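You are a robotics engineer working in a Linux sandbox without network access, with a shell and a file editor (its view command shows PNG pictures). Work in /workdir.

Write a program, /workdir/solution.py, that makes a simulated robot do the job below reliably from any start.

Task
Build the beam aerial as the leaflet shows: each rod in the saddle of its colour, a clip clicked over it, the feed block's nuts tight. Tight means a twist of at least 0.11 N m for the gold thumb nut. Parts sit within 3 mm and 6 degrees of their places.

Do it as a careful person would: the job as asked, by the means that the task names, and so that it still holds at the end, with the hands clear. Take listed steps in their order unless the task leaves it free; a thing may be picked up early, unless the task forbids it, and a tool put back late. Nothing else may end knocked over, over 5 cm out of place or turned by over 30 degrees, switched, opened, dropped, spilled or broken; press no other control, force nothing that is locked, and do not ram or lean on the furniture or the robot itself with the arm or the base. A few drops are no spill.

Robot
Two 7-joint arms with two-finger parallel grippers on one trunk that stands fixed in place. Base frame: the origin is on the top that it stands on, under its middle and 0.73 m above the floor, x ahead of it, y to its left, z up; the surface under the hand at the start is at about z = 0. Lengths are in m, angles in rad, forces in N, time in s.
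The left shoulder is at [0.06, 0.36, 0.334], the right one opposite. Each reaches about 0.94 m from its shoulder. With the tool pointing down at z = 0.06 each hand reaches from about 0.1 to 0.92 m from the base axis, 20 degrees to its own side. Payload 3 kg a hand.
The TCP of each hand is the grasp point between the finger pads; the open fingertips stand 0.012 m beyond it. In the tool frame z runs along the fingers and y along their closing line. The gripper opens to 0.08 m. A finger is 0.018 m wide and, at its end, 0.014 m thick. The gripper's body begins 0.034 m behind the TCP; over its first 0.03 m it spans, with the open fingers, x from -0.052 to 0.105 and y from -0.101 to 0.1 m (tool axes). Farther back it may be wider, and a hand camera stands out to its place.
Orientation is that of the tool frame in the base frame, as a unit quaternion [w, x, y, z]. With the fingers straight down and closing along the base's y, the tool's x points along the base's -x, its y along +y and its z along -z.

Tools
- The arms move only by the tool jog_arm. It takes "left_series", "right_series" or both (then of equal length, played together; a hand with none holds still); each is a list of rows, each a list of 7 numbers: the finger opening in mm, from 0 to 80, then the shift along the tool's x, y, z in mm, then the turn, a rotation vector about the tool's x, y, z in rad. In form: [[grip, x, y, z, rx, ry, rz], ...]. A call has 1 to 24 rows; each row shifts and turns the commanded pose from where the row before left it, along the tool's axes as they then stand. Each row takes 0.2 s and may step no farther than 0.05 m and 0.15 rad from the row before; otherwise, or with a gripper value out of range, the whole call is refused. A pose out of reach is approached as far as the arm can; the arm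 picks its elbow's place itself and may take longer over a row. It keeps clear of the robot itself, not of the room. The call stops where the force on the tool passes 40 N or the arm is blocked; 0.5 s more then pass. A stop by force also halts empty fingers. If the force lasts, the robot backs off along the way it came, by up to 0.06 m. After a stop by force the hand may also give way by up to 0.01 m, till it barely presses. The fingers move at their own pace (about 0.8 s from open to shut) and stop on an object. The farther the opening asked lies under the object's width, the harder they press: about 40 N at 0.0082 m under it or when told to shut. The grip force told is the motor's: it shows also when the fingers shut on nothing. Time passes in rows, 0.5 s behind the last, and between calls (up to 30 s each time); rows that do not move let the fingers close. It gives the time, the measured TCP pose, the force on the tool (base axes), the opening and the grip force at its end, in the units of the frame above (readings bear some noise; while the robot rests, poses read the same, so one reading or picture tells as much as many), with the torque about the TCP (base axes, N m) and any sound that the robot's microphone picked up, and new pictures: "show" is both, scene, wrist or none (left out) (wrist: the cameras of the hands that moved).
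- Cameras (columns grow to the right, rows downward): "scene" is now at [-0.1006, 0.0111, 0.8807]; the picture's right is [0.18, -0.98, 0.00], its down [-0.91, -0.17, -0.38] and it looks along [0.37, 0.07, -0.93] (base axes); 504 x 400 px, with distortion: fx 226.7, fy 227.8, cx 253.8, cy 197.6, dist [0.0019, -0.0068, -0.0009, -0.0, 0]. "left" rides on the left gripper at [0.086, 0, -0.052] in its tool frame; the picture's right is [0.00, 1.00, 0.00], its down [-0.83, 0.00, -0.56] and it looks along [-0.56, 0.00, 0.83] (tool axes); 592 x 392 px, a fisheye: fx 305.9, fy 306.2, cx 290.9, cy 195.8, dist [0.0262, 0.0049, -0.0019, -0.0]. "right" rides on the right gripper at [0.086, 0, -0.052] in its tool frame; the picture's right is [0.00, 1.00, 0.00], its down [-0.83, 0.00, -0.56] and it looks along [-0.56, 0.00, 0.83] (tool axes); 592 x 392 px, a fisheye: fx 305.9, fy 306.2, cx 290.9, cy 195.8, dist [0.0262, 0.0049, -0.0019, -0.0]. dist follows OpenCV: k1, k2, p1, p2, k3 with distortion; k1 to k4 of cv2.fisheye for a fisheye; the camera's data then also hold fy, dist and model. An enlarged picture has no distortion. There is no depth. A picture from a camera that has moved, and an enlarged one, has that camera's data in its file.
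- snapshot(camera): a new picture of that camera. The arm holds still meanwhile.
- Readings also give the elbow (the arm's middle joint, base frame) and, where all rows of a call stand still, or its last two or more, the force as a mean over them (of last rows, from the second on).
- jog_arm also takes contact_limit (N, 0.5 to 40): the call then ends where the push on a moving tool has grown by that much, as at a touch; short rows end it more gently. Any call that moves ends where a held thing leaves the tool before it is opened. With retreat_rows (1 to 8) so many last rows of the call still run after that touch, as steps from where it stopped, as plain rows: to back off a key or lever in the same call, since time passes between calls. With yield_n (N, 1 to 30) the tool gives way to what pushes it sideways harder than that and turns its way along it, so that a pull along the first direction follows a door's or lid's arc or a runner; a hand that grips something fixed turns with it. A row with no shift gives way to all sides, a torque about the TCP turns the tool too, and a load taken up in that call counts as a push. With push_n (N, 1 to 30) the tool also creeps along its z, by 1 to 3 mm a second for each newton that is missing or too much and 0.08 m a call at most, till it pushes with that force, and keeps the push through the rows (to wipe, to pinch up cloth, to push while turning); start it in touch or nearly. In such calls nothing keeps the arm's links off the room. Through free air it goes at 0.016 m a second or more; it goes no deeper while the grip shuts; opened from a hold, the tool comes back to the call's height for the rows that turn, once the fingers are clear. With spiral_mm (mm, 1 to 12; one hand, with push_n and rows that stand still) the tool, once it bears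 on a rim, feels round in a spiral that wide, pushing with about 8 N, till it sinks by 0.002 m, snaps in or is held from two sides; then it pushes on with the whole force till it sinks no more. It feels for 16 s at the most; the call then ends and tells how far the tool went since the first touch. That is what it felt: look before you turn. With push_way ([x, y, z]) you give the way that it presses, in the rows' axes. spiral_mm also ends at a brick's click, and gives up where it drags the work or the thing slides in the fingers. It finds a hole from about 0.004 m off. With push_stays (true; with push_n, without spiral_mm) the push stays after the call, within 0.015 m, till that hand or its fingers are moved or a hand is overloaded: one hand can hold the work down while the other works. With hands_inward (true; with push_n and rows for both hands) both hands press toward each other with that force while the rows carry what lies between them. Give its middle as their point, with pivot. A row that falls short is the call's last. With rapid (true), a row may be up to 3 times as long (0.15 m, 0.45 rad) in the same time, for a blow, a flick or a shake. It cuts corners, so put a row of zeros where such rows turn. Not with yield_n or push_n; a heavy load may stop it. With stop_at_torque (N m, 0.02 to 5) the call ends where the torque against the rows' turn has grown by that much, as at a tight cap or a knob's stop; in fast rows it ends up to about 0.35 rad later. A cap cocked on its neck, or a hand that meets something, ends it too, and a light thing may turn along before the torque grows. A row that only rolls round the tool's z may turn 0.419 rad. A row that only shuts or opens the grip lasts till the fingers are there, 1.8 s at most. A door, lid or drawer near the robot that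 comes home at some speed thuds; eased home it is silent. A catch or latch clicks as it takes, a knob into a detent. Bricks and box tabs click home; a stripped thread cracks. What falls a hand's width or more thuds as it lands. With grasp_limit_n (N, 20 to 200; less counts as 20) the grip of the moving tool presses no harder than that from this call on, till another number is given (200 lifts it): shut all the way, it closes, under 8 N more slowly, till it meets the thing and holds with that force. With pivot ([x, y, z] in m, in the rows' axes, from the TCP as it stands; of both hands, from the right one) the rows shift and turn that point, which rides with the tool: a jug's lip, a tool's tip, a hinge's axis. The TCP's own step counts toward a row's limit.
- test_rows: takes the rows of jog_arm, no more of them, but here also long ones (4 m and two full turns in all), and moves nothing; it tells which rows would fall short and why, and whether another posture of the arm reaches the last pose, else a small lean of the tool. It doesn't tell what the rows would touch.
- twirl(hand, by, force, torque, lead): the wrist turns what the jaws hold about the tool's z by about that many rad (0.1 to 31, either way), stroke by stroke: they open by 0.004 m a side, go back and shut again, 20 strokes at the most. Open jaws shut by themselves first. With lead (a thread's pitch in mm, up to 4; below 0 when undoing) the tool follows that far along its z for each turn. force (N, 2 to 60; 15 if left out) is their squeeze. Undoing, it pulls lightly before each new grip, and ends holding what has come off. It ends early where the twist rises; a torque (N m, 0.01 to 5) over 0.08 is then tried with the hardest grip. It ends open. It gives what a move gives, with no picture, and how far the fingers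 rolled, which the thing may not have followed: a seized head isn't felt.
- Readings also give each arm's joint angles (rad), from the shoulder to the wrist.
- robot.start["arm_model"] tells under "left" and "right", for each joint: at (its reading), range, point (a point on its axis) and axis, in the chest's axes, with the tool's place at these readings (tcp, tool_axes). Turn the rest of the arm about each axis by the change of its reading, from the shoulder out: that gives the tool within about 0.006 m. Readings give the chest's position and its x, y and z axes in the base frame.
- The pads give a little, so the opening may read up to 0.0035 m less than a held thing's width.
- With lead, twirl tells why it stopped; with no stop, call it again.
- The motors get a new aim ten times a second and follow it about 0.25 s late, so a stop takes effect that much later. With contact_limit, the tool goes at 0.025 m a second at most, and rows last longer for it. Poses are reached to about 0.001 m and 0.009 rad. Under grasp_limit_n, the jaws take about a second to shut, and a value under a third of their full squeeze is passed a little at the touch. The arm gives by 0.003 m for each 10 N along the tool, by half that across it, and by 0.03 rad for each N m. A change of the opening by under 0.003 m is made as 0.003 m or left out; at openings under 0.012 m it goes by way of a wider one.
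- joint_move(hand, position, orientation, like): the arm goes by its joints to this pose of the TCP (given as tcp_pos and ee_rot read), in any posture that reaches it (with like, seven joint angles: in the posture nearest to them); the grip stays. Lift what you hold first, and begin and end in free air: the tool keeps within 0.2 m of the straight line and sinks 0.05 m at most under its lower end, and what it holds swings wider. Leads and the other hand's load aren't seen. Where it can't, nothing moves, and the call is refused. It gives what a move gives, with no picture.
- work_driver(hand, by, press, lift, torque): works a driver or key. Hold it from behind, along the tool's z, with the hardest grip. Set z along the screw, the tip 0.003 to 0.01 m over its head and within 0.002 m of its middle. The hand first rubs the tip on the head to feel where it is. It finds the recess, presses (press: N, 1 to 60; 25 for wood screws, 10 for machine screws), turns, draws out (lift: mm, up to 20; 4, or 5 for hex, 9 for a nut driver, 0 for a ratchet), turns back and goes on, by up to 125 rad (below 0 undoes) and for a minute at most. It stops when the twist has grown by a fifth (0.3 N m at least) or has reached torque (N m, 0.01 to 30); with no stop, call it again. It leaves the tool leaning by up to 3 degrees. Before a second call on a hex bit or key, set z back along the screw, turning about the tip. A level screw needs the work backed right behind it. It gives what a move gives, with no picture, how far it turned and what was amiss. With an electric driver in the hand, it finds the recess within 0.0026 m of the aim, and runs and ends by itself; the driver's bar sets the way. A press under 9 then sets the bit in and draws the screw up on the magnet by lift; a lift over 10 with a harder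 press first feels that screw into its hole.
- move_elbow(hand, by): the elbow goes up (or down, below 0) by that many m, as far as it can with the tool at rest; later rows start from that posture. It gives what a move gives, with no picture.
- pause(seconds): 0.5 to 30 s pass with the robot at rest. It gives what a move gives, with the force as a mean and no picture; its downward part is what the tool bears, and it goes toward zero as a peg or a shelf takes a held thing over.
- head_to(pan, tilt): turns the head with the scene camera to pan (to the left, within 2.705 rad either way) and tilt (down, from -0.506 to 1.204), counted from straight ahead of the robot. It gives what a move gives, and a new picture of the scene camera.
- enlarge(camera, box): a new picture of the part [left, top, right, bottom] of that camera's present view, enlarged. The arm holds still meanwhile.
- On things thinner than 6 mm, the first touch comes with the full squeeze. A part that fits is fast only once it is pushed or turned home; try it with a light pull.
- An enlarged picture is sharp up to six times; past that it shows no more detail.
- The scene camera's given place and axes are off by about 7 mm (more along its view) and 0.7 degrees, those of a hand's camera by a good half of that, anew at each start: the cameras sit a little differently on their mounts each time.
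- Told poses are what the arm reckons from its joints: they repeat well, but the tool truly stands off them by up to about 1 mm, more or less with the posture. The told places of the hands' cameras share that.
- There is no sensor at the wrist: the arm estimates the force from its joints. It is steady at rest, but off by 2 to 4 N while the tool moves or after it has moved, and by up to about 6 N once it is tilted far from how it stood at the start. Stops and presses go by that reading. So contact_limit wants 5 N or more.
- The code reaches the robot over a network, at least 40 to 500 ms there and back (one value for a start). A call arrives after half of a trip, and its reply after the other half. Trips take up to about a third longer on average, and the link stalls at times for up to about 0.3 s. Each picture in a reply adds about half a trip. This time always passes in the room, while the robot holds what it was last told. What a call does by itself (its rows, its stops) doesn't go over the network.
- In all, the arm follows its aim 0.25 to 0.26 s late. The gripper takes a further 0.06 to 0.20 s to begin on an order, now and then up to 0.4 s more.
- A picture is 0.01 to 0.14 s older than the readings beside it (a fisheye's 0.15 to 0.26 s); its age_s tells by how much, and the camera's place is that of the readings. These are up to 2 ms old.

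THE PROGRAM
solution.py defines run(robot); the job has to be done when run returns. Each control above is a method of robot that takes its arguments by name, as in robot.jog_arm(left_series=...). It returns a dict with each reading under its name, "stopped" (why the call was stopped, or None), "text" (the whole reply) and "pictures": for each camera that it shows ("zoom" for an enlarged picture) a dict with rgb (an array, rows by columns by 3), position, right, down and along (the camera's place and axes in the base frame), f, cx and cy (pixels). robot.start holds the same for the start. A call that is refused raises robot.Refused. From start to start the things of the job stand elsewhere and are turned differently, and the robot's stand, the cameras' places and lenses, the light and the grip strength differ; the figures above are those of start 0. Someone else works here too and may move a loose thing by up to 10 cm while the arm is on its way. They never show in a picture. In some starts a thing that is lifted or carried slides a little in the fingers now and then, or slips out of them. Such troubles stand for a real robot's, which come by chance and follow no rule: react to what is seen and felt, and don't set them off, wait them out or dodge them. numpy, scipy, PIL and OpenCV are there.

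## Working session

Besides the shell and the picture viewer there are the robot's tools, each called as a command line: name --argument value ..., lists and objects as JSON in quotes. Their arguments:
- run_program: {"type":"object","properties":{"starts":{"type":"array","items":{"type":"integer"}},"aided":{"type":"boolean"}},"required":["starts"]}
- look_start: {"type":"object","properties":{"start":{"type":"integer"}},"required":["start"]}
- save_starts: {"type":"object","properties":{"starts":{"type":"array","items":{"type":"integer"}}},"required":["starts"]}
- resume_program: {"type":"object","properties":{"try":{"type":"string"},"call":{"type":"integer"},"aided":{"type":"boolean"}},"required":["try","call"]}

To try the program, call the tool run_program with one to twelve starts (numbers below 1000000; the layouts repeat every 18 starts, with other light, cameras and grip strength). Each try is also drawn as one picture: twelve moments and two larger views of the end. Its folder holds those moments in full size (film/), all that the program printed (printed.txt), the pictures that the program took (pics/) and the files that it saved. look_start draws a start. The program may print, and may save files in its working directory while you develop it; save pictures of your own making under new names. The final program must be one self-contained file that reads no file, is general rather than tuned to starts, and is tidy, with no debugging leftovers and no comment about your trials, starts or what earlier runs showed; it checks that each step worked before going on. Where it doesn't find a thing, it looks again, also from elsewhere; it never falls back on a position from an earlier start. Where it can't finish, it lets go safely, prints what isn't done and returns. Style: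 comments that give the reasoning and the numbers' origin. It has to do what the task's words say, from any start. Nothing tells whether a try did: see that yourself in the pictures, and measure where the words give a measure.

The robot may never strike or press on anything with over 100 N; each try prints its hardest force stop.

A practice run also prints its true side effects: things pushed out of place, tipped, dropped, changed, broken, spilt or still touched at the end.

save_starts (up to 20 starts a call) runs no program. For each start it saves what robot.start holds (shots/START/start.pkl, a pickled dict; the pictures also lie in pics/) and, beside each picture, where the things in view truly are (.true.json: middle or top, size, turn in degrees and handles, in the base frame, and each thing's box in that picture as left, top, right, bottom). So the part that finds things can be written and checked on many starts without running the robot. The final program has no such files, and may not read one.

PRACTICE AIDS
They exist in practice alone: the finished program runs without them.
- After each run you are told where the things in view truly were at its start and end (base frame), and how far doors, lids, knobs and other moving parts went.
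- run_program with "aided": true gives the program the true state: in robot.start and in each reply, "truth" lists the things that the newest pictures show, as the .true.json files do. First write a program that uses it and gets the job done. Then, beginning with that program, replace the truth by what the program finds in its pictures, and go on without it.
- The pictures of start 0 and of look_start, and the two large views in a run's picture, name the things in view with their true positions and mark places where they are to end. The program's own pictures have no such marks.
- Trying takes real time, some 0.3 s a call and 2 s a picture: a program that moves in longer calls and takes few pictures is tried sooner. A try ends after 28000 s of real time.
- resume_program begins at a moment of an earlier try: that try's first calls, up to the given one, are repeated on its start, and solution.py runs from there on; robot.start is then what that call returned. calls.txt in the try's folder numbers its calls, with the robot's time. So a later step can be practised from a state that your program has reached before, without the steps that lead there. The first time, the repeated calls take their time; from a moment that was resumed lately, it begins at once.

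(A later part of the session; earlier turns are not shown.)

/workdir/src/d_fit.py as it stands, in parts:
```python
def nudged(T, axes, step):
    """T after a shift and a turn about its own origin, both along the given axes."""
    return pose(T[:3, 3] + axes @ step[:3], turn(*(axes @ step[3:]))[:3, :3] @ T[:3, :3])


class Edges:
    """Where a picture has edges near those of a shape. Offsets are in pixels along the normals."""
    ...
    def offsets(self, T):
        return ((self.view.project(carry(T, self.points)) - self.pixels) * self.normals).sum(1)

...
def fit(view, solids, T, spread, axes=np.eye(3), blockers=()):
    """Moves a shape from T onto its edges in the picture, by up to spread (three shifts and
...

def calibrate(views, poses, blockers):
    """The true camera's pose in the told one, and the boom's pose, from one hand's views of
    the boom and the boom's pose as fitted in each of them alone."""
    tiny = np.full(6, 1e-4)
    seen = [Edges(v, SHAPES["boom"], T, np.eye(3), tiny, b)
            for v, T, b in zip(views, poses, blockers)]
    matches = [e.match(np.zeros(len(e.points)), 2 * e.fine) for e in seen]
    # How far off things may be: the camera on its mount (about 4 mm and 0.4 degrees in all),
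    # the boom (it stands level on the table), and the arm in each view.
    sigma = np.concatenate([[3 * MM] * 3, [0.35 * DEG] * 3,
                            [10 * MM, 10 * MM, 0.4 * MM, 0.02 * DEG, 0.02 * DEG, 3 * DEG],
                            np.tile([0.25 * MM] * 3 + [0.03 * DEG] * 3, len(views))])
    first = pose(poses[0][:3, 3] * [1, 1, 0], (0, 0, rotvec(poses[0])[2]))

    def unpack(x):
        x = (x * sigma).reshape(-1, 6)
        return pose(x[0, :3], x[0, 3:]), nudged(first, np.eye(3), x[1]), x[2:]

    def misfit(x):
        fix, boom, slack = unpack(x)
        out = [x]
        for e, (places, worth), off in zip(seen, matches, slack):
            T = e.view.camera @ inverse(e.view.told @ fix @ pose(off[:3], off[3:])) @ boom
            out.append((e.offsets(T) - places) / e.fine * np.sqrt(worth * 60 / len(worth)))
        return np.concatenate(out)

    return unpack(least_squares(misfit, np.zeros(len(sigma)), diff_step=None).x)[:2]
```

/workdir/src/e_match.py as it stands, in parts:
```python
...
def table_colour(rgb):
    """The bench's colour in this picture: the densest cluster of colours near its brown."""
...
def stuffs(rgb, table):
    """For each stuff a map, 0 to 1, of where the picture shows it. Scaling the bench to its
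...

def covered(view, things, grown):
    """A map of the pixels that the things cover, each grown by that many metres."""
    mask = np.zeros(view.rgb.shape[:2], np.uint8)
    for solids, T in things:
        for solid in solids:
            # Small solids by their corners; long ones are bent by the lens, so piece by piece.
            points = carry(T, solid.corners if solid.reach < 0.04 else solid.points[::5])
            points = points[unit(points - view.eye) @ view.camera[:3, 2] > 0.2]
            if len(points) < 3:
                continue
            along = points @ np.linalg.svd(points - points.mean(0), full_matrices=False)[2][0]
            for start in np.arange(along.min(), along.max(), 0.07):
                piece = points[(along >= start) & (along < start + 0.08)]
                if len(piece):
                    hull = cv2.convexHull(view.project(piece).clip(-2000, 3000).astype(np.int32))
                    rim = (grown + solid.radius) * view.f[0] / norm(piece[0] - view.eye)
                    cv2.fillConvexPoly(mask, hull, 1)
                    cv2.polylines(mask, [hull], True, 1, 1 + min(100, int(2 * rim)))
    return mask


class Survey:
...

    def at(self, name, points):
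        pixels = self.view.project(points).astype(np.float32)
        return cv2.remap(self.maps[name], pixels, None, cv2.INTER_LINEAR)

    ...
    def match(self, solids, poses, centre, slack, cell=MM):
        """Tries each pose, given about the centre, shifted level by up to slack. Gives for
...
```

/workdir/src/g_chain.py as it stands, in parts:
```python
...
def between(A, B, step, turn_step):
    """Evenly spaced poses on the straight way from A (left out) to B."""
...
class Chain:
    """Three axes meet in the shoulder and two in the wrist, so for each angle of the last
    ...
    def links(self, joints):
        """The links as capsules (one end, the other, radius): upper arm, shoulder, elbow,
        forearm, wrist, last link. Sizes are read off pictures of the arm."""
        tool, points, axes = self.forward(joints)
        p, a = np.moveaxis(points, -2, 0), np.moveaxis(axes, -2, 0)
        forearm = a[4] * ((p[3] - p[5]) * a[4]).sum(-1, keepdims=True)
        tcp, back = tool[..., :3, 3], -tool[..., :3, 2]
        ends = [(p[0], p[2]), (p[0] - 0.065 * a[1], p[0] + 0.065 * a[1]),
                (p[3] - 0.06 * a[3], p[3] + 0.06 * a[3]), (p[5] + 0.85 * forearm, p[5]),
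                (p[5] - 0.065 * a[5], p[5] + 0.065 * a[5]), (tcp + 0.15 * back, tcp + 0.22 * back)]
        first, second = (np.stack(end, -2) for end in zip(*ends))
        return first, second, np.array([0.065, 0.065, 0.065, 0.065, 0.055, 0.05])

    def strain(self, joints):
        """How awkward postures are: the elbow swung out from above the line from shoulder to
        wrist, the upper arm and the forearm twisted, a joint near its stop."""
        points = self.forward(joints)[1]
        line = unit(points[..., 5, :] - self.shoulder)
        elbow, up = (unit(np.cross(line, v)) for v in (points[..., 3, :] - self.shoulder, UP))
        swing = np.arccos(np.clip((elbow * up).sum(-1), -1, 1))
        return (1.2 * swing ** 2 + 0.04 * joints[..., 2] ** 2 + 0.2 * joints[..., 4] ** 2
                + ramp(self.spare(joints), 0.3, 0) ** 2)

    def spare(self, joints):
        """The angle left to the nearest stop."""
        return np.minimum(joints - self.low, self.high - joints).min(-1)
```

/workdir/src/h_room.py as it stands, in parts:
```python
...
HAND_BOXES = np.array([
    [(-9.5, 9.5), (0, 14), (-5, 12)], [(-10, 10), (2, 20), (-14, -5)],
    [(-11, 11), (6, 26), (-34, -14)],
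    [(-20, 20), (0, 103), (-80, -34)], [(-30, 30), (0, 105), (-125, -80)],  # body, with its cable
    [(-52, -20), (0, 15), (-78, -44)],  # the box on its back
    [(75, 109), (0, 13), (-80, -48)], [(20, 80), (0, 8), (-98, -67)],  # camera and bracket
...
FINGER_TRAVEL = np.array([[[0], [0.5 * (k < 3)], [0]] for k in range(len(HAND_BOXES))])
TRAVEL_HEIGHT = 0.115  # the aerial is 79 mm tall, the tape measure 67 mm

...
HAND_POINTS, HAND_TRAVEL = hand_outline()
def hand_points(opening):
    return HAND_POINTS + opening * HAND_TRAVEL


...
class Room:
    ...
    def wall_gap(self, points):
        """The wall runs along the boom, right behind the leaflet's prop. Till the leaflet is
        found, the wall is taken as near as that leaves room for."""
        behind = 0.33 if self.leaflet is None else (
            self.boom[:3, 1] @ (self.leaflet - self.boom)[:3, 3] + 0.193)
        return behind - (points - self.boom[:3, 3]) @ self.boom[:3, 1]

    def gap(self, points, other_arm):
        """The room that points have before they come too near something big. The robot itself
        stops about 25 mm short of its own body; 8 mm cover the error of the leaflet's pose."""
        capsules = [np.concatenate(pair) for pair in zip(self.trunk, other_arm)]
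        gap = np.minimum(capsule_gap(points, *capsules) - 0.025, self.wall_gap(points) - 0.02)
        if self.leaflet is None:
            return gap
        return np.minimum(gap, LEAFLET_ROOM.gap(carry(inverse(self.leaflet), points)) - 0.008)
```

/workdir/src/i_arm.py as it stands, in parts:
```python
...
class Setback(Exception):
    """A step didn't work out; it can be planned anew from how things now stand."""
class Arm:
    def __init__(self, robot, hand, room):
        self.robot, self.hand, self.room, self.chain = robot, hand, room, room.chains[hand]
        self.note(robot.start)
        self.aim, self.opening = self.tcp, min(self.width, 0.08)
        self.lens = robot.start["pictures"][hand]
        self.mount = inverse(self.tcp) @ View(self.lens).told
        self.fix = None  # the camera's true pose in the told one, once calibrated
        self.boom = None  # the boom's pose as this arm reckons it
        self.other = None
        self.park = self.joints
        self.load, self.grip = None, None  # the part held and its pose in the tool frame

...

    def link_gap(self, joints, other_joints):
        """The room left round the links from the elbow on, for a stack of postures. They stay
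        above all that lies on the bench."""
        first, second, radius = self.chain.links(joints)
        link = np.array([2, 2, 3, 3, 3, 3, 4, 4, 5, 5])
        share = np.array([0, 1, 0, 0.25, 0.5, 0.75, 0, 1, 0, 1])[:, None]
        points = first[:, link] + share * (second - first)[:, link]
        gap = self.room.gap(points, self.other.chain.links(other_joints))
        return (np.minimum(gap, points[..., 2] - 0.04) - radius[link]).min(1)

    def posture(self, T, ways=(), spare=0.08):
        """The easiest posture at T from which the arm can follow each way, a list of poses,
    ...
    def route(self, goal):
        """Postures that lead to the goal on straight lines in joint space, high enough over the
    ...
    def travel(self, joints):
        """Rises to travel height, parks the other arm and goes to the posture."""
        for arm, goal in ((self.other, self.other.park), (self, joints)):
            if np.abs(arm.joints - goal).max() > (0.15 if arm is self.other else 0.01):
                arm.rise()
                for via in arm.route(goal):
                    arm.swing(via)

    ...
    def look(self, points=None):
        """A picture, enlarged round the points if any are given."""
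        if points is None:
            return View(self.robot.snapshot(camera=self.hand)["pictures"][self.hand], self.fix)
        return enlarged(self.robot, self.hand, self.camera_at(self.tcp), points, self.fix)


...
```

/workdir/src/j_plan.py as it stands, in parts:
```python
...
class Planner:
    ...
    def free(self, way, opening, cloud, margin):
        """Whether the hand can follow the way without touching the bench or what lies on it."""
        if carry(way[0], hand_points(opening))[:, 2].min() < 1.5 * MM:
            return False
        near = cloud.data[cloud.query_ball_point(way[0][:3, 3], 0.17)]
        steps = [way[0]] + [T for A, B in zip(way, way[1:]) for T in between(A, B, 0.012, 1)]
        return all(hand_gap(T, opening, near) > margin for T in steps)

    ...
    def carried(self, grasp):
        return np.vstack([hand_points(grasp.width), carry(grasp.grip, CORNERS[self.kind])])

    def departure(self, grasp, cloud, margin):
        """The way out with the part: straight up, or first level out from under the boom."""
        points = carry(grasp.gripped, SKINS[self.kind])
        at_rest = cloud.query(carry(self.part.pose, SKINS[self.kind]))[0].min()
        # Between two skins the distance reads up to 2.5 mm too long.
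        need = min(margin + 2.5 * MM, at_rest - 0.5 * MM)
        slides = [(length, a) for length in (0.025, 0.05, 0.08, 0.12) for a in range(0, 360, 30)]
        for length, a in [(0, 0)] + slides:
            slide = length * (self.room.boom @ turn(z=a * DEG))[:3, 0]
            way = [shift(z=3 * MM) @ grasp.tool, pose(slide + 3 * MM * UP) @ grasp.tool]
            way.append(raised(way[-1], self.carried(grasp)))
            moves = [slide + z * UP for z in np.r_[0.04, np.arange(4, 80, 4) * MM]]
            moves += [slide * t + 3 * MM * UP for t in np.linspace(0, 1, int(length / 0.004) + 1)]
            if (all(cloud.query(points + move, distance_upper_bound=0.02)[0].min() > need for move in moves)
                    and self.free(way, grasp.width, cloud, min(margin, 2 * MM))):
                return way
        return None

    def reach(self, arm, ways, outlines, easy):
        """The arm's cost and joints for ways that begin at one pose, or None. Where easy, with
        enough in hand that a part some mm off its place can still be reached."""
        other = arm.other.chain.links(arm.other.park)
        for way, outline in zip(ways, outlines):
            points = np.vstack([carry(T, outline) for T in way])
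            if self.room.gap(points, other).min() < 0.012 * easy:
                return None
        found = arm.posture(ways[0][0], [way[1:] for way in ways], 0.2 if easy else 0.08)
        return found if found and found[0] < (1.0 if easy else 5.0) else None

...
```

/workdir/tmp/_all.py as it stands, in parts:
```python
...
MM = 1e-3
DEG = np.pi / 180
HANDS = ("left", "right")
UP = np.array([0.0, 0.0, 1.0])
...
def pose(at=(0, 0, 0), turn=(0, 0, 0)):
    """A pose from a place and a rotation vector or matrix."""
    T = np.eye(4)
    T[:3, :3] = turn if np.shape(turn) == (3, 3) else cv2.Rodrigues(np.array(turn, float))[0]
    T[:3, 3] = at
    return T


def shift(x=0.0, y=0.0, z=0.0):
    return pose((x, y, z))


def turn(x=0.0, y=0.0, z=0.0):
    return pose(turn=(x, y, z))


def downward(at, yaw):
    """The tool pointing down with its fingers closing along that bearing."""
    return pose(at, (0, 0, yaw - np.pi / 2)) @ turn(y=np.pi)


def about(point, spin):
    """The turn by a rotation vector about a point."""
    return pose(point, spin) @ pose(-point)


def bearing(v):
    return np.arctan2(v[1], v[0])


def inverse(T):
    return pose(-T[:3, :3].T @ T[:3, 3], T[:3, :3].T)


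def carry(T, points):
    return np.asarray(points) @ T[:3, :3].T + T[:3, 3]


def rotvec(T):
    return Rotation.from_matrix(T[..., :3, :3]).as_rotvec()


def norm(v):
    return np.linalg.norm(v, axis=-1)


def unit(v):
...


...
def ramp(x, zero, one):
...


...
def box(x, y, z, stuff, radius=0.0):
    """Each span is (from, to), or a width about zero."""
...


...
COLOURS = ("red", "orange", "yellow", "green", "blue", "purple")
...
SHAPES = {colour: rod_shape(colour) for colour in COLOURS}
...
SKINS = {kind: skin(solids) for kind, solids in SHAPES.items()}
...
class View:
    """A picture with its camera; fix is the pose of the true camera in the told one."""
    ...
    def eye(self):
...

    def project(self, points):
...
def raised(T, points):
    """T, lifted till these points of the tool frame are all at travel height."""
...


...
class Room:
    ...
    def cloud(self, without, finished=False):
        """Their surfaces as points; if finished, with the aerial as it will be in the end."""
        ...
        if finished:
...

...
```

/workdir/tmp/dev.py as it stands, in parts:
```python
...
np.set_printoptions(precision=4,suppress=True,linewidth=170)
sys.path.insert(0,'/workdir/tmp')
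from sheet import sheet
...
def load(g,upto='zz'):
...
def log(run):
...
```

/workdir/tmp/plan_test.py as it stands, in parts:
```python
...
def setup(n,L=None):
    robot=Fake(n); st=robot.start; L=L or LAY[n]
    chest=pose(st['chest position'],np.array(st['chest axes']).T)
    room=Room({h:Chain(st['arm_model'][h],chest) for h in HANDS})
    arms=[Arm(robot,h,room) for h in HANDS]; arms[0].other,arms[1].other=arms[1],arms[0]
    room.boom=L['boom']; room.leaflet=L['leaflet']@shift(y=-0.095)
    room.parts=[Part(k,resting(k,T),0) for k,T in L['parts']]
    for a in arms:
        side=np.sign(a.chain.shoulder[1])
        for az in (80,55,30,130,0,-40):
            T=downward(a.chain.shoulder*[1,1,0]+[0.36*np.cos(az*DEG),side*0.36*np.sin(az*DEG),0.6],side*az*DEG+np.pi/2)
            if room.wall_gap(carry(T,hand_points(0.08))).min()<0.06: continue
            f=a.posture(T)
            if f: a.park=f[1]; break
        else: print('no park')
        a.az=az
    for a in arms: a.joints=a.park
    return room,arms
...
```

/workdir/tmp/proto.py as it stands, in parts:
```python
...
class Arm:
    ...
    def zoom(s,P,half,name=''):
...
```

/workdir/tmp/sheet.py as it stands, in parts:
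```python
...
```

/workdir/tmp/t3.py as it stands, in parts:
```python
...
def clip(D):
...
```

```bash
cd /workdir; export OMP_NUM_THREADS=1 OPENBLAS_NUM_THREADS=1
python3 - <<'EOF'
import re
p='src/j_plan.py'; s=open(p).read()
old=s[s.index('    def departure(self'):s.index('    def reach(self')]
new='''    def departure(self, grasp, cloud, margin):
        """The way out with the part: straight up, or first level out from under the boom, with a
        turn if the part is hemmed in."""
        held = carry(grasp.grip, SKINS[self.kind])
        at_rest = cloud.query(carry(self.part.pose, SKINS[self.kind]))[0].min()
        # Between two skins the distance reads up to 2.5 mm too long.
        need = min(margin + 2.5 * MM, at_rest - 0.5 * MM)
        low = shift(z=3 * MM) @ grasp.tool
        for spin, length in itertools.product((0, 20, -20, 40, -40), (0, 0.025, 0.05, 0.08, 0.12)):
            for a in range(0, 360 if length else 1, 30):
                slide = length * (self.room.boom @ turn(z=a * DEG))[:3, 0]
                out = pose(slide) @ about(low[:3, 3], spin * DEG * UP) @ low
                passed = itertools.chain(
                    (shift(z=z * MM) @ out for z in (36, 24, *range(0, 80, 4))),
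                    (T for B in [out] for T in between(low, B, 0.004, 0.03)))
                if all(cloud.query(carry(T, held), distance_upper_bound=0.02)[0].min() > need
                       for T in passed):
                    way = [low, out, raised(out, self.carried(grasp))]
                    if self.free(way, grasp.width, cloud, min(margin, 2 * MM)):
                        return way
        return None

'''
s=s.replace(old,new)
s=s.replace("steps = [way[0]] + [T for A, B in zip(way, way[1:]) for T in between(A, B, 0.012, 1)]","steps = [way[0]] + [T for A, B in zip(way, way[1:]) for T in between(A, B, 0.012, 0.1)]")
s=s.replace("0.2 if easy else 0.08)","0.2 if easy else 0.12)")
open(p,'w').write(s)
p='src/g_chain.py'; s=open(p).read()
s=s.replace('''        return (1.2 * swing ** 2 + 0.04 * joints[..., 2] ** 2 + 0.2 * joints[..., 4] ** 2
                + ramp(self.spare(joints), 0.3, 0) ** 2)''','''        flipped = ramp(np.abs(joints[..., 2]), 1.5, 1.9)  # the arm reaches back over its shoulder
        return (1.2 * swing ** 2 + 0.04 * joints[..., 2] ** 2 + 0.2 * joints[..., 4] ** 2
                + ramp(self.spare(joints), 0.3, 0) ** 2 + 5 * flipped)''')
open(p,'w').write(s)
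p='tmp/plan_test.py'; s=open(p).read()
s=s.replace("(80,55,30,130,0,-40)","(80,55,30,10,-10,-40)")
open(p,'w').write(s)
EOF
(python3 tmp/plan_test.py 6 7 13 17 0 1 2 3 5 > tmp/p1.txt 2>&1 &  sleep 2; python3 tmp/plan_test.py 4 15 8 9 10 11 12 14 16 > tmp/p2.txt 2>&1; wait); cat tmp/p1.txt tmp/p2.txt | cut -c1-250; grep -c "NOROUTE\|TRACE\|FAIL\|STUCK" tmp/p1.txt tmp/p2.txt
```

```text
6 [80, 80] {'moves': 33, 'cpu': 72, 'vias': 38, 'fail': 0, 'travel': 336} yelL>0.7 bluL>0.1/s50 STUCKpurple cliR>1.7/l28 cliR>0.7/l20 cliL>1.3 cliL>0.5/l28 cliL>0.3 nutL>0.1 nutL>0.2/l18 | bloR>2.2/l17 bloR+0.3 nutR+0.1 nutL+0.7 redR+0.7 oraR+0.3 yel
7 [-40, 80] {'moves': 32, 'cpu': 20, 'vias': 9, 'fail': 1, 'travel': 250} TRACE greR>2.8/l24 bluR>1.4/l34 purR>0.7/l18 cliR>1.0/l15 cliR>0.6/l8 cliR>0.7/l8 nutR>0.4/l18 nutR>0.1 | bloR+0.5/s25 nutR+0.2 nutR+0.3 redR+0.2 oraR+0.3 yelR+0.1/s25 greR+0.1
13 [80, -40] {'moves': 31, 'cpu': 19, 'vias': 15, 'fail': 1, 'travel': 263} oraL>0.7/l15 bluR>1.7/l20 purR>0.1 cliR>0.2 cliL>1.6/l28/s25 cliL>0.2 cliL>0.7/l20 | bloL+0.2 nutL+0.2 nutR>0.6/l15 nutR+0.1 redL+0.6 oraL+0.3 yelL+0.1 greL+0.2 bluR+0.7 purR
17 [80, 80] {'moves': 31, 'cpu': 17, 'vias': 21, 'fail': 1, 'travel': 267} redR>2.1/l16 oraR>0.6/l8 purR>0.8/l15 cliL>1.0/l8 cliR>2.4/l49 cliR>0.5/l18 | bloR+0.3 nutR+0.2 nutR+0.2 redR+0.2 oraR+0.2 TRACE yelR>1.1 yelR+0.3 greR+0.4 bluR+0.5 purR+0.9 c
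0 [80, 80] {'moves': 31, 'cpu': 17, 'vias': 24, 'fail': 0, 'travel': 261} yelL>1.4/l15 purL>3.0/l35 cliR>5.7/s25 cliL>0.7 cliL>0.6/l8 nutL>0.5/l18 | bloL+0.3 nutL+0.3 nutL+0.2 redL>0.6/l18 redL+0.4 oraL>0.3/l15 oraL+0.3 yelL+0.1 greL+0.3 bluL+0.4 pur
1 [80, 80] {'moves': 31, 'cpu': 17, 'vias': 34, 'fail': 1, 'travel': 313} yelL>0.4/l18 bluL>0.2 purR>1.8/l15 cliL>1.3/l15 cliL>1.3/l20/s25 nutL>0.2 | bloL+0.4 nutR+0.7 nutL+1.0 redL+1.3 oraL+0.5 yelL+0.1 greL>0.5/l28 greL+0.3 bluL+0.2 purR+1.4 cliL^1
2 [80, 80] {'moves': 30, 'cpu': 12, 'vias': 18, 'fail': 1, 'travel': 253} bluL>1.2/l17 cliL>0.6/l20 cliL>1.2/l28 cliR>2.2/l48 cliR>0.7/l34 cliL>0.8/l18 | bloL>0.5/s25 bloL+0.2 nutL+0.1 nutR+0.8 redR+0.5 oraR+0.2 TRACE yelR>0.8/l8 yelR+0.2 greR+0.1 bl
3 [80, 80] {'moves': 30, 'cpu': 11, 'vias': 20, 'fail': 0, 'travel': 255} redL>0.6/l8 cliL>2.8/l49/s25 cliL>1.2 cliL>0.8/l18 cliL>0.2 cliL>0.1 | bloL+0.3/s25 nutR+0.7 nutL>0.8/l15 nutL+0.1 redL+0.1 oraR>0.9/l8 oraR+0.2 yelR+0.5 greL+0.7 bluL>0.7/l8 b
5 [80, 80] {'moves': 30, 'cpu': 14, 'vias': 27, 'fail': 0, 'travel': 267} purR>1.1/l17 cliL>1.2/l8 cliL>0.7/l28 cliL>0.7/l20 cliL>0.8/l15 cliL>0.1 nutL>0.4/l15 bluR>2.0/l48 | bloR+0.3 nutL+0.7 nutL+0.2 redL+0.2 oraR+0.7 yelR+0.3 greR+0.4 bluR+0.4 pur
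4 [80, 80] {'moves': 30, 'cpu': 11, 'vias': 20, 'fail': 0, 'travel': 253} purR>1.0/l8 cliR>0.3/l15 cliR>1.7/l20/s25 nutR>0.1 | bloR+0.3 nutL+0.8 nutR+0.7 redL>0.6/l18 redL+0.3 oraL+0.5 yelL+0.3 greR+0.7 bluL+2.1 purR+0.8 cliR^0.4/l30 cliR+0.4 cliR^0.
15 [80, 80] {'moves': 31, 'cpu': 10, 'vias': 17, 'fail': 0, 'travel': 223} oraR>1.3/l34 yelR>1.8/l16 cliR>1.0 cliR>0.2 cliR>0.6/l8 cliR>0.2 cliR>1.5/l34 | bloR+0.2 nutR+0.2 nutR+0.2 redR+0.2 oraR+0.3 yelR+0.3 greR>0.3/l15 greR+0.5 bluR+1.0 purR>0.7/l
8 [80, 80] {'moves': 33, 'cpu': 16, 'vias': 21, 'fail': 1, 'travel': 297} TRACE oraR>1.3/l15 yelR>1.1/l8 cliR>0.3 cliR>4.5 cliL>0.7 cliL>3.2/l35 nutR>2.0/l48 | bloR>0.6/s25 bloR+0.2 nutR+0.2 nutR+0.2 redR+0.2 oraR+0.3 yelR+0.2 greR>0.6/l15 greR+0.3 b
9 [80, 80] {'moves': 33, 'cpu': 13, 'vias': 27, 'fail': 0, 'travel': 312} redR>0.6/l8 bluR>0.4/l18/s25 cliR>0.4/l18 cliR>0.7/l17 cliR>0.4 cliR>0.8 nutR>0.7/l17/s25 | bloR>0.2/l18 bloR+0.4 nutL+0.8 nutR+0.6 redR+0.2 oraR+1.6 yelR+0.3 greR>0.4/l18/s25 
10 [80, 80] {'moves': 32, 'cpu': 13, 'vias': 22, 'fail': 1, 'travel': 275} redL>0.5/l8 cliL>1.1/l15 cliL>0.1 cliL>0.8/l15 cliL>0.9 cliL>0.9/l20/s25 nutL>0.4 | bloL>1.7/l8/s80 bloL+0.2 nutL+0.2 nutL+0.3 redL+0.3 oraR+0.7 yelL>0.8/l18 yelL+0.4 greR+0.8
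11 [80, 80] {'moves': 28, 'cpu': 12, 'vias': 19, 'fail': 1, 'travel': 254} TRACE bluR>1.9 purR>0.2 cliL>0.7 cliL>0.1 cliL>0.7/l28/s25 cliL>0.5/l8 cliL>0.5/l17 | bloL+0.2 nutR+0.6 nutR+0.3 redR>1.0 redR+0.1 oraR+0.3 none:yellow greR+0.6 bluR+0.8 purR+
12 [80, 80] {'moves': 30, 'cpu': 20, 'vias': 29, 'fail': 0, 'travel': 279} oraR>1.8 yelR>0.6/l8 purL>2.5/l15/s25 cliL>0.8 cliL>0.2 cliL>1.2/l8 cliL>0.2 cliL>1.1/l18 | bloL+0.6 nutL+0.5 none:nut redR+0.8 oraR+0.3 yelR+0.3 greR>0.5/l8 greR+0.4 bluR+0.8
14 [80, 80] {'moves': 32, 'cpu': 12, 'vias': 25, 'fail': 0, 'travel': 265} redR>0.6/l8 bluR>0.4 cliR>1.0/l18 cliL>1.1/l28 cliL>1.3/l17 cliL>0.7 nutL>0.1 | bloL+0.3 nutL+0.1 nutL+0.3 redR+0.9 oraR>0.7/l34 oraR+0.3 yelR+0.2 greR>0.3/l18 greR+0.4 bluR+0
16 [80, 80] {'moves': 35, 'cpu': 26, 'vias': 20, 'fail': 1, 'travel': 257} greL>0.3/l15 cliL>1.6/l29 cliL>0.2 oraR>1.8/l34 | bloR>0.9/l34/s80 bloR+0.3 nutR+0.2 nutL>0.8/l15 nutL+0.2 redL+0.4 oraR+0.6 yelR+0.2 greL+0.8 bluR+1.9/s25 purL+0.7 cliL^0.6/l
tmp/p1.txt:6
tmp/p2.txt:3
```

```bash
cd /workdir; df -h . | tail -1; cat runs/012_start0/pics/007_zoom.json; echo; python3 -c "
from PIL import Image;import glob
for f in glob.glob('runs/01[045]_start0/pics/*zoom.png')[:40:4]: print(f,Image.open(f).size)"; cat tmp/e5.py | head -40; python3 - <<'EOF'
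import sys; sys.path.insert(0,'/workdir/tmp')
from dev import *
for n,r in log('010')[:12]:
    if 'text' in r and n!='go': print(n,repr(r['text'][:600])); break
for n,r in log('010'):
    if n=='go' and r['stopped']: print(repr(r['text']), list(r.keys())); break
EOF
```

```text
/dev/vda        252G  1.8G   80G   3% /
{"position": [0.3593, 0.3995, 0.2398], "right": [1.0, 0.0031, -0.0017], "down": [0.0027, -0.3447, 0.9387], "along": [0.0023, -0.9387, -0.3447], "f": 480.1, "cx": 300.3, "cy": 193.6, "age_s": 0.193}
runs/010_start0/pics/083_zoom.png (592, 592)
runs/010_start0/pics/097_zoom.png (592, 592)
runs/010_start0/pics/107_zoom.png (592, 592)
runs/010_start0/pics/111_zoom.png (592, 592)
runs/010_start0/pics/049_zoom.png (592, 592)
import re
def main(robot):
    st=robot.start
    L,R=Arm(robot,'left'),Arm(robot,'right')
    chest=pose(st['chest position'],np.array(st['chest axes']).T)
    C={h:Chain(st['arm_model'][h],chest) for h in HANDS}
    np.set_printoptions(precision=3,suppress=True,linewidth=200)
    out=open('out.txt','w')
    def jm(a,T,key=lambda Q:Q[:,2]**2+Q[:,4]**2*0.3):
        Q=C[a.hand].postures(T); Q=Q[C[a.hand].spare(Q)>0.1]
        if not len(Q): print('none',T[:3,3],file=out); return
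        q=Q[key(Q).argmin()]
        x,y,z,w=Rotation.from_matrix(T[:3,:3]).as_quat()
        try:
            r=a.note(robot.joint_move(hand=a.hand,position=[float(v) for v in T[:3,3]],orientation=[float(v) for v in (w,x,y,z)],like=[float(v) for v in q]))
            a.aim=T; print('at',T[:3,3],a.joints,r['stopped'],file=out); return True
        except robot.Refused as e: print('refused',T[:3,3],e,q,file=out)
    def snap(cam,name):
        r=robot.snapshot(camera=cam); LOG.append((name,r))
    def probe(a,*poses):
        rows=[];A=a.aim
        for k,B in enumerate(poses):
            for P in ([B] if k<len(poses)-1 else between(A,B,apart(A,B)[0]/18,9)):
                D=inverse(A)@P; rows.append([40.,*map(float,D[:3,3]/MM),*map(float,rotvec(D))]); A=P
        t=robot.test_rows(**{a.hand+'_series':rows})['text']
        LOG.append(('probe',dict(joints=a.joints,aim=a.aim,rows=rows,text=t,hand=a.hand)))
        print(poses[-1][:3,3],re.sub(r'(row \d+)(, \d+)+',r'\1..',t)[:150],file=out)
    L.go(shift(z=0.12)@L.tcp,tag='free',opening=40); R.go(shift(z=0.12)@R.tcp,tag='free',opening=40)
    jm(R,down((0.27,-0.57,0.6),-0.8))
    jm(L,down((0.2,0.0,0.3),np.pi,-0.6)); snap('left','front')
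    jm(L,down((0.2,0.12,0.3),-2.2,-0.7)); snap('left','side')
    jm(L,down((0.3,-0.15,0.2),-2.4,-0.7)); snap('left','base')
    for yaw in (0,np.pi/2,np.pi,-np.pi/2):
        if not jm(L,down((0.27,0.0,0.15),yaw)): continue
        for z in (0.02,0.1,0.2): probe(L,down((0.27,0,z),yaw),down((0,0,z),yaw))
        probe(L,down((0.27,-0.2,0.15),yaw),down((0.27,-0.2,0.02),yaw),down((0.06,-0.36,0.02),yaw))
        probe(L,down((0.27,-0.2,0.15),yaw),down((0.27,-0.2,0.12),yaw),down((0.06,-0.36,0.12),yaw))
        probe(L,down((0.27,-0.15,0.15),yaw),down((0.27,-0.15,0.02),yaw),down((0.0,-0.15,0.02),yaw))
        probe(L,down((0.27,0.15,0.02),yaw),down((0.06,0.36,0.02),yaw))
    for yaw in (0,0.5,1.5,-1.0,-2.6):
twirled '4.20 times; it has an f, cx and cy of its own'
"t: 247.3\nleft_tcp_pos: [0.3489, 0.3998, 0.2996]\nleft_ee_rot: [0.001, -0.003, 1.0, -0.001]\nleft_force: [0.5, -1.3, 1.7]\nleft_moment: [0.23, 0.06, -0.13]\nleft_gripper_width: 0.0264\nleft_gripper_force: 0.1\nleft_joint angles: [-0.686, -0.935, 0.531, 2.848, 0.456, 1.194, -0.524]\nleft_elbow: [-0.0781, 0.193, 0.5789]\nright_tcp_pos: [0.3802, -0.1256, 0.0735]\nright_ee_rot: [0.011, -0.001, 1.0, 0.003]\nright_force: [0.4, -0.5, 3.4]\nright_moment: [-0.04, 0.06, 0.02]\nright_gripper_width: 0.0132\nright_gripper_force: 39.3\nright_joint angles: [0.382, 0.171, 0.209, 2.735, -0.197, 0.222, 0.78]\nright_elbow: [0.177, -0.2941, 0.632]\nright joints allow a turn about the tool's z of: [2.269, -5.061]\nchest position: [0.0001, -0.0, 0.3339]\nchest axes: [[1.0, 0.0, 0.0], [0.0, 1.0, 0.0], [0.0, 0.0, 1.0]]\nhead pan, tilt: [0.185, 1.182]\nstopped in row 6 (right hand): the force on the tool changed by as much as was asked; the commanded pose now lies on the row's line, as far along as the tool got" ['stopped', 'text', 't', 'left_tcp_pos',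 'left_ee_rot', 'left_force', 'left_moment', 'left_gripper_width', 'left_gripper_force', 'left_joint angles', 'left_elbow', 'right_tcp_pos', 'right_ee_rot', 'right_force', 'right_moment', 'right_gripper_width', 'right_gripper_force', 'right_joint angles', 'right_elbow', "right joints allow a turn about the tool's z of", 'chest position', 'chest axes', 'head pan, tilt', 'stopped in row 6 (right hand)', 'pictures', 'hand', 'aim', 'tag']
```

```bash
cd /workdir; python3 - <<'EOF'
p='src/g_chain.py'; s=open(p).read()
s=s.replace('''        forearm, wrist, last link. Sizes are read off pictures of the arm."""''','''        forearm, wrist, last link, hand. Sizes are read off pictures of the arm."""''')
s=s.replace('''(tcp + 0.15 * back, tcp + 0.22 * back)]''','''(tcp + 0.15 * back, tcp + 0.22 * back),
                (tcp + 0.07 * back, tcp + 0.1 * back)]''')
s=s.replace("np.array([0.065, 0.065, 0.065, 0.065, 0.055, 0.05])","np.array([0.065, 0.065, 0.065, 0.065, 0.055, 0.05, 0.11])")
open(p,'w').write(s)

p='src/h_room.py'; s=open(p).read()
s=s.replace('''        if self.leaflet is None:
            return gap
''','''        if self.leaflet is None:  # It may stand anywhere, so stay above it.
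            return np.minimum(gap, points[..., 2] - 0.28)
''')
s=s.replace('''TRAVEL_HEIGHT = 0.115''','''FINGER, PALM = ([box(x, (sign * y[1], y[0]) if sign < 0 else y, z, "black") for x, y, z in boxes / MM]
                for boxes, sign in ((HAND_BOXES[:3], 1), (HAND_BOXES[3:4], -1)))
TRAVEL_HEIGHT = 0.115''') if False else s
s=s.replace('''TRAVEL_HEIGHT = 0.115''','''HALF_HAND = [box(*spans, "black") for spans in HAND_BOXES[:4] / MM]  # what its own camera sees
TRAVEL_HEIGHT = 0.115''')
open(p,'w').write(s)

p='src/d_fit.py'; s=open(p).read()
old=s[s.index('def calibrate('):]
new='''def calibrate(views, poses, blockers, boom=None):
    """The true camera's pose in the told one, and the boom's pose if that isn't given, from one
    camera's views of the boom and the boom's pose as fitted in each of them alone."""
    tiny = np.full(6, 1e-4)
    seen = [Edges(v, SHAPES["boom"], T, np.eye(3), tiny, b)
            for v, T, b in zip(views, poses, blockers)]
    matches = [e.match(np.zeros(len(e.points)), 2 * e.fine) for e in seen]
    # How far off things may be: the camera on its mount (a hand's camera about half as much as
    # the head's), the boom (it stands level on the bench), and the arm in each view.
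    if boom is None:
        sigma = [[4 * MM] * 3, [0.35 * DEG] * 3, [10 * MM, 10 * MM, 0.4 * MM], [0.02 * DEG] * 2, [3 * DEG]]
        boom = pose(poses[0][:3, 3] * [1, 1, 0], (0, 0, bearing(poses[0][:3, 0])))
    else:
        sigma = [[5 * MM, 5 * MM, 9 * MM], [0.5 * DEG] * 3, [0.2 * MM] * 3, [0.02 * DEG] * 3]
    sigma = np.concatenate(sigma + [[0.25 * MM] * 3, [0.03 * DEG] * 3] * len(views))

    def unpack(x):
        x = (x * sigma).reshape(-1, 6)
        return pose(x[0, :3], x[0, 3:]), nudged(boom, np.eye(3), x[1]), x[2:]

    def misfit(x):
        fix, placed, slack = unpack(x)
        out = [x]
        for e, (places, worth), off in zip(seen, matches, slack):
            T = e.view.camera @ inverse(e.view.told @ fix @ pose(off[:3], off[3:])) @ placed
            out.append((e.offsets(T) - places) / e.fine * np.sqrt(worth * 60 / len(worth)))
        return np.concatenate(out)

    return unpack(least_squares(misfit, np.zeros(len(sigma))).x)[:2]
'''
s=s.replace(old,new); open(p,'w').write(s)

p='src/e_match.py'; s=open(p).read()
old=s[s.index('def covered('):s.index('    def at(self, name')]
new='''def covered(view, things, grown, capsules):
    """A map of the pixels that the things and capsules cover, each grown by that many metres."""
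    pieces = []
    for solids, T in things:
        for solid in solids:
            # Small solids by their corners; long ones are bent by the lens, so piece by piece.
            points = carry(T, solid.corners if solid.reach < 0.04 else solid.points[::5])
            along = points @ np.linalg.svd(points - points.mean(0), full_matrices=False)[2][0]
            pieces += [(points[(along >= start) & (along < start + 0.08)], grown + solid.radius)
                       for start in np.arange(along.min(), along.max(), 0.07)]
    ball = unit(np.array([p for p in itertools.product((-1, -0.4, 0.4, 1), repeat=3)]))
    for first, second, radius in zip(*capsules):
        centres = np.linspace(first, second, int(norm(second - first) / 0.06) + 2)
        pieces += [(np.vstack([a + radius * ball, b + radius * ball]), grown)
                   for a, b in zip(centres, centres[1:])]
    mask = np.zeros(view.rgb.shape[:2], np.uint8)
    for points, rim in pieces:
        points = points[unit(points - view.eye) @ view.camera[:3, 2] > 0.2]
        if len(points) > 2:
            hull = cv2.convexHull(view.project(points).clip(-4000, 5000).astype(np.int32))
            width = 2 * rim * view.f[0] / norm(points - view.eye).mean()
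            cv2.fillConvexPoly(mask, hull, 1)
            cv2.polylines(mask, [hull], True, 1, 1 + min(100, int(width)))
    return mask


class Survey:
    """A view's colour maps, less what known things hide, seen from above on level planes."""

    def __init__(self, view, table):
        self.view, self.blockers = view, []
        self.maps = {name: share.astype(np.float32) for name, share in stuffs(view.rgb, table).items()}
        self.maps["seen"] = np.ones(view.rgb.shape[:2], np.float32)

    def hide(self, things, grown, capsules=((), (), ())):
        self.blockers += things
        mask = covered(self.view, things, grown, capsules) > 0
        for share in self.maps.values():
            share[mask] = 0

'''
s=s.replace(old,new); open(p,'w').write(s)

p='src/i_arm.py'; s=open(p).read()
s=s.replace('''    def link_gap(self''','''    def solids(self):
        """The hand as its own camera sees it: shapes and poses."""
        halves = [self.tcp, self.tcp @ turn(z=np.pi)]
        return ([(HALF_HAND[:3], T @ shift(y=self.width / 2)) for T in halves]
                + [(HALF_HAND[3:], T) for T in halves])

    def choose_park(self):
        """The idle arm waits high up and as far round to its own side as the wall allows. There
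        it is out of the other arm's way and out of the head's view of the bench."""
        for azimuth in np.array([80, 55, 30, 10, -10, -40]) * DEG * np.sign(self.chain.shoulder[1]):
            at = self.chain.shoulder * [1, 1, 0] + carry(turn(z=azimuth), (0.36, 0, 0.6))
            T = downward(at, azimuth + np.pi / 2)
            found = self.room.wall_gap(carry(T, HAND_POINTS)).min() > 0.08 and self.posture(T)
            if found:
                self.park = found[1]
                return

    def link_gap(self''')
s=s.replace('''        self.other = None
''','''        self.table = table_colour(self.lens["rgb"])
        self.other = None
''')
open(p,'w').write(s)
EOF
cat > src/k_sight.py <<'EOF'


# ----------------------------------------------------------------------------------------
# Looking: the boom and the leaflet first, then the cameras' errors, then the parts.
# ----------------------------------------------------------------------------------------

SADDLES = [solid for solid in SHAPES["boom"] if solid.stuff in COLOURS and solid.reach > 0.02]
MOSAIC_ZOOM = 4  # gives about a pixel to the mm on the bench


def level_spread(length, angle):
    return [length, length, 0, 0, 0, angle]


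def place_boom(view, table, guess, blockers):
    """The boom's pose in the view of a camera that may be 30 mm off, and the share found."""
    survey = Survey(view, table)
    turns = [turn(z=bearing(guess[:3, 0]) + a * DEG) for a in (-2, -1, 0, 1, 2)]
    T = survey.match(SADDLES, turns, guess[:3, 3] * [1, 1, 0], 0.032, 2 * MM)[0][1]
    for length, angle in ((10 * MM, 1.5 * DEG), (2 * MM, 0.7 * DEG)):
        T, share = fit(view, SHAPES["boom"], T, [length] * 3 + [angle] * 3, blockers=blockers)
    return T, share


class Sight:
    def __init__(self, robot, room, arms):
        self.robot, self.room, self.arms = robot, room, arms
        self.scene, self.fix = robot.start["pictures"]["scene"], None
        self.table = table_colour(self.scene["rgb"])

    def turn_head(self, pan, tilt):
        self.scene = self.robot.head_to(pan=pan, tilt=tilt)["pictures"]["scene"]
        self.table = table_colour(self.scene["rgb"])

    def find_boom(self):
        """Finds the boom to about 20 mm, which is enough to move the arms."""
        for head in [None, (0, 1.2), (0.6, 1.1), (-0.6, 1.1)]:
            if head:
                self.turn_head(*head)
            views = [(View(self.scene), self.table)] + [(arm.look(), arm.table) for arm in self.arms if head]
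            score, boom = max((find_boom(Survey(*pair)) for pair in views), key=lambda found: found[0])
            if score > 0.3:  # A stray blob of one colour gives a sixth.
                self.room.boom = boom
                return
        raise Setback("the boom isn't to be seen")

    def mosaic(self):
        """The head's view of the bench within the arms' reach, put together from enlarged tiles."""
        view = View(self.scene, self.fix)
        ground = np.array([(x, y, z) for x in np.arange(-0.1, 0.9, 0.02)
                           for y in np.arange(-0.7, 0.7, 0.02) for z in (0, 0.04)])
        ground = ground[(self.room.wall_gap(ground) > 0) & (norm(ground) < 0.85)]
        pixels = view.project(ground).clip(0, view.size - 1)
        low, high = pixels.min(0), pixels.max(0)
        focal = MOSAIC_ZOOM * view.f[0]
        centre, size = MOSAIC_ZOOM * (view.centre - low), (MOSAIC_ZOOM * (high - low)).astype(int)
        lens = {name: self.scene[name] for name in ("position", "right", "down", "along")}
        lens.update(f=focal, cx=centre[0], cy=centre[1], rgb=np.zeros((size[1], size[0], 3), np.uint8))
        flat = (np.stack(np.meshgrid(*map(np.arange, size)), -1) - centre) / focal
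        points = carry(view.told, np.dstack([flat, np.ones(size[::-1])]))
        counts = np.ceil(size / (0.94 * view.size[0])).astype(int)
        for index in itertools.product(*map(range, counts)):
            first, last = size * index // counts, size * np.add(index, 1) // counts
            # Tiles overlap a little, since the enlarged picture is free of the lens's distortion.
            frame = np.r_[low + first / MOSAIC_ZOOM - 4, low + last / MOSAIC_ZOOM + 4]
            frame = frame.clip(0, np.tile(view.size, 2)).astype(int).tolist()
            tile = View(self.robot.enlarge(camera="scene", box=frame)["pictures"]["zoom"])
            part = np.s_[first[1]:last[1], first[0]:last[0]]
            lens["rgb"][part] = cv2.remap(tile.rgb, tile.project(points[part]).astype(np.float32), None,
                                          cv2.INTER_CUBIC, borderMode=cv2.BORDER_REPLICATE)
        return View(lens, self.fix)

    def find_leaflet(self, view):
        """Finds the leaflet, which stands somewhere behind the boom and faces it."""
        room, survey = self.room, Survey(view, self.table)
        turns = [turn(z=bearing(room.boom[:3, 0]) + a * DEG) for a in range(-12, 13, 3)]
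        T = room.boom @ shift(y=0.2)
        for slack in (0.24, 0.03):
            score, T = survey.match(SHAPES["leaflet"], turns, T[:3, 3] * [1, 1, 0], slack, 6 * MM)[0]
        T, share = fit(view, SHAPES["leaflet"], T, level_spread(0.015, 3 * DEG))
        return T, score, share

    def calibrate_hand(self, arm):
        """Looks at the boom from four sides and two heights; that tells the camera's error on its
        mount from the boom's pose."""
        room, stands = self.room, []
        for side in range(4):
            tools = [downward(carry(room.boom, (x, 0, 0.13 + 0.07 * (side % 2))),
                              bearing(room.boom[:3, 0]) + side * np.pi / 2) for x in (-0.13, -0.04, 0.04, 0.12)]
            found = [arm.posture(T, spare=0.2) for T in tools
                     if room.gap(carry(T, hand_points(0.08)), arm.other.chain.links(arm.other.park)).min() > 0.02]
            stands += sorted(filter(None, found), key=lambda pair: pair[0])[:1]
        seen = []
        for _, joints in sorted(stands, key=lambda pair: pair[1][6]):
            arm.travel(joints)
            along = (arm.tcp - room.boom)[:3, 3] @ room.boom[:3, 0]
            view = arm.look(carry(room.boom, [(along + x, 0, 0.05) for x in (-0.11, 0.11)]))
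            arm.table = table_colour(view.rgb)
            T, share = place_boom(view, arm.table, room.boom, arm.solids())
            print("boom", arm.hand, T[:3, 3], share)
            if share > 0.4:
                seen.append((view, T, arm.solids()))
        if len(seen) < 2:
            raise Setback(f"the {arm.hand} hand's camera doesn't see the boom")
        arm.fix, arm.boom = calibrate(*zip(*seen))
EOF
cat > tmp/z_log.py <<'EOF'


import pickle, sys, time, traceback
np.set_printoptions(precision=4, suppress=True, linewidth=200)
class Logged:
    def __init__(s, robot):
        s._r, s.start, s.Refused, s.log, s.t = robot, robot.start, robot.Refused, [], 0
        s.out = open('out.txt', 'w')
        s.log.append(('start', {}, s._strip(robot.start)))
    def _strip(s, r):
        r = dict(r)
        if 'pictures' in r: r['pictures'] = {c: {k: v for k, v in p.items() if k != 'rgb'} for c, p in r['pictures'].items()}
        return r
    def save(s): pickle.dump(s.log, open('log.pkl', 'wb')); s.out.flush()
    def __getattr__(s, name):
        def call(**kw):
            try: r = getattr(s._r, name)(**kw)
            except s.Refused as e:
                s.log.append((name, kw, 'REFUSED ' + str(e))); print('   REFUSED', name, str(e)[:150]); raise
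            s.t = r.get('t', s.t); s.log.append((name, kw, s._strip(r)))
            extra = [l for l in r['text'].split('\n') if not l.startswith(('left', 'right', 't:', 'chest', 'head'))]
            if extra and name != 'enlarge': print('   .', name, ' | '.join(extra)[:260])
            return r
        return call
_run = run
def run(robot):
    global print
    robot = Logged(robot)
    import builtins
    def print(*a): builtins.print(f'[{len(robot.log) - 1} {robot.t:.0f}s]', *a, file=robot.out)
    try: _run(robot)
    except Exception:
        print(traceback.format_exc()); builtins.print(traceback.format_exc()[-300:])
    finally: robot.save()
EOF
cat > tmp/s1.py <<'EOF'
def run(robot):
    st=robot.start
    chest=pose(st['chest position'],np.array(st['chest axes']).T)
    room=Room({h:Chain(st['arm_model'][h],chest) for h in HANDS})
    arms=[Arm(robot,h,room) for h in HANDS]; arms[0].other,arms[1].other=arms[1],arms[0]
    sight=Sight(robot,room,arms); sight.find_boom(); print(room.boom[:3,3])
    for a in arms: a.choose_park()
    arms[0].travel(arms[0].park)
    sight.turn_head(0,1.2)
    view=View(sight.scene); room.boom=find_boom(Survey(view,sight.table))[1]
    room.leaflet,score,share=sight.find_leaflet(view); print('leaflet',room.leaflet[:3,3],score,share)
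    m=sight.mosaic(); print('mosaic',m.size)
    for a in arms:
        sight.calibrate_hand(a); print(a.fix[:3,3],rotvec(a.fix)/DEG,a.boom[:3,3],rotvec(a.boom)/DEG); a.look()
EOF
cat > tmp/t12.py <<'EOF'
import sys; sys.path.insert(0,'/workdir/tmp')
from dev import *
load(globals(),'k')
LAY=pickle.load(open('tmp/layouts.pkl','rb'))
class Fake:
    def __init__(s,n): s.start=pickle.load(open(f'shots/{n}/start.pkl','rb'))
for n in sorted(map(int,os.listdir('shots'))):
    robot=Fake(n); st=robot.start; L=LAY[n%18]
    chest=pose(st['chest position'],np.array(st['chest axes']).T)
    room=Room({h:Chain(st['arm_model'][h],chest) for h in HANDS})
    arms=[Arm(robot,h,room) for h in HANDS]; arms[0].other,arms[1].other=arms[1],arms[0]
    sight=Sight(robot,room,arms); t=time.time()
    sc,room.boom=find_boom(Survey(View(sight.scene),sight.table))
    T,score,share=sight.find_leaflet(View(sight.scene)); true=L['leaflet']@shift(y=-0.095)
    for a in arms: a.choose_park()
    try: r=[len(arms[1].route(arms[1].park))]; arms[1].joints=arms[1].park; r+=[len(arms[0].route(arms[0].park))]
    except Setback as e: r=e
    print(n,f'{sc:.2f}',((room.boom-L['boom'])[:3,3]/MM).round(),f'leaf {score:.2f} {share:.2f}',((T-true)[:3,3]/MM).round(),(rotvec(inverse(true)@T)[2]/DEG).round(1),r,[a.park[0].round(1) for a in arms],round(time.time()-t,1))
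EOF
export OMP_NUM_THREADS=1 OPENBLAS_NUM_THREADS=1; python3 tmp/t12.py
```

```text
0 0.99 [ 9. -8.  0.] leaf 0.72 0.81 [  2. -11.   0.] 0.1 [2, 1] [np.float64(-1.4), np.float64(-1.4)] 0.4
1 0.98 [ -9. -14.   0.] leaf 0.79 0.86 [-10. -14.   0.] 0.9 [2, 1] [np.float64(-1.4), np.float64(-1.4)] 0.4
2 1.00 [ 4. -6.  0.] leaf 0.82 0.90 [10. -5.  0.] 0.8 [1, 2] [np.float64(-1.4), np.float64(-1.4)] 0.4
3 0.99 [-0.  8.  0.] leaf 0.75 0.91 [ 3. 11.  0.] -2.1 [1, 1] [np.float64(-1.4), np.float64(-1.4)] 0.2
4 1.00 [ 8. -2.  0.] leaf 0.73 0.80 [ 9. -2.  0.] -1.0 [1, 1] [np.float64(-1.4), np.float64(-1.4)] 0.2
5 0.99 [ 9. -7.  0.] leaf 0.72 0.75 [19. -5.  0.] 0.4 [1, 1] [np.float64(-1.4), np.float64(-1.4)] 0.2
6 1.00 [9. 4. 0.] leaf 0.80 0.88 [8. 2. 0.] -0.5 [2, 1] [np.float64(-1.4), np.float64(-1.4)] 0.4
7 0.97 [-8.  9.  0.] leaf 0.84 0.96 [-8. 12.  0.] -0.2 [1, 1] [np.float64(0.3), np.float64(-1.4)] 0.2
8 1.00 [8. 2. 0.] leaf 0.71 0.81 [10.  2.  0.] 0.4 [1, 1] [np.float64(-1.4), np.float64(-1.4)] 0.2
9 1.00 [-12.  -6.   0.] leaf 0.71 0.80 [-13.  -5.   0.] 0.4 [1, 1] [np.float64(-1.4), np.float64(-1.4)] 0.2
10 1.00 [-9.  2.  0.] leaf 0.70 0.82 [-10.  -0.   0.] -0.8 [1, 1] [np.float64(-1.4), np.float64(-1.4)] 0.2
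11 0.99 [10. -1.  0.] leaf 0.69 0.81 [18. -4.  0.] -0.4 [1, 1] [np.float64(-1.4), np.float64(-1.4)] 0.2
12 0.99 [20.  9.  0.] leaf 0.67 0.84 [23.  9.  0.] 1.3 [1, 2] [np.float64(-1.4), np.float64(-1.4)] 0.5
13 0.95 [ 5. 19.  0.] leaf 0.74 0.70 [ 2. 12.  0.] 4.2 [1, 1] [np.float64(-1.4), np.float64(0.5)] 0.2
14 1.00 [ 7. 15.  0.] leaf 0.76 0.89 [11. 16.  0.] -0.3 [1, 1] [np.float64(-1.4), np.float64(-1.4)] 0.2
15 0.98 [ 7. -9.  0.] leaf 0.76 0.79 [20. -4.  0.] -1.3 [1, 1] [np.float64(-1.4), np.float64(-1.4)] 0.2
16 0.99 [1. 9. 0.] leaf 0.67 0.75 [ 9. 13.  0.] 1.2 [1, 2] [np.float64(-1.4), np.float64(-1.4)] 0.5
17 1.00 [2. 9. 0.] leaf 0.74 0.93 [ 2. 13.  0.] -0.1 [1, 1] [np.float64(-1.4), np.float64(-1.4)] 0.2
25 0.90 [-1. -6.  0.] leaf 0.70 0.86 [-4. -0.  0.] 0.0 [1, 1] [np.float64(0.7), np.float64(-1.4)] 0.2
31 0.97 [ 5. 12.  0.] leaf 0.75 0.79 [3. 5. 0.] 1.7 [1, 1] [np.float64(-1.4), np.float64(0.6)] 0.2
42 1.00 [4. 1. 0.] leaf 0.77 0.83 [5. 4. 0.] -0.9 [2, 1] [np.float64(-1.4), np.float64(-1.4)] 0.4
60 0.96 [-14.   1.   0.] leaf 0.79 0.82 [-15.  -0.   0.] -2.6 [2, 1] [np.float64(-1.4), np.float64(-1.4)] 0.3
77 0.98 [-14.  11.   0.] leaf 0.69 0.84 [-9. 14.  0.] -1.7 [1, 1] [np.float64(-1.4), np.float64(-1.4)] 0.2
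94 0.96 [-8.  0.  0.] leaf 0.78 0.85 [-10.   1.   0.] -1.8 [2, 1] [np.float64(-1.4), np.float64(-1.4)] 0.6
111 0.98 [-0. -3.  0.] leaf 0.47 0.86 [-3. -3.  0.] -1.6 [1, 1] [np.float64(-1.4), np.float64(-1.4)] 0.2
128 1.00 [  5. -12.   0.] leaf 0.70 0.83 [ 13. -13.   0.] -1.0 [1, 1] [np.float64(-1.4), np.float64(-1.4)] 0.2
145 0.98 [ 4. 11.  0.] leaf 0.43 0.64 [-11.   0.   0.] 6.8 [2, 1] [np.float64(-1.4), np.float64(-1.4)] 0.5
162 1.00 [14.  7.  0.] leaf 0.76 0.89 [14.  6.  0.] -0.5 [2, 1] [np.float64(-1.4), np.float64(-1.4)] 0.4
179 0.99 [ 9. -5.  0.] leaf 0.68 0.70 [23. -7.  0.] -0.7 [1, 1] [np.float64(-1.4), np.float64(-1.4)] 0.2
196 0.98 [ 5. -9.  0.] leaf 0.59 0.77 [12. -7.  0.] -1.1 [1, 2] [np.float64(-1.4), np.float64(-1.4)] 0.5
```

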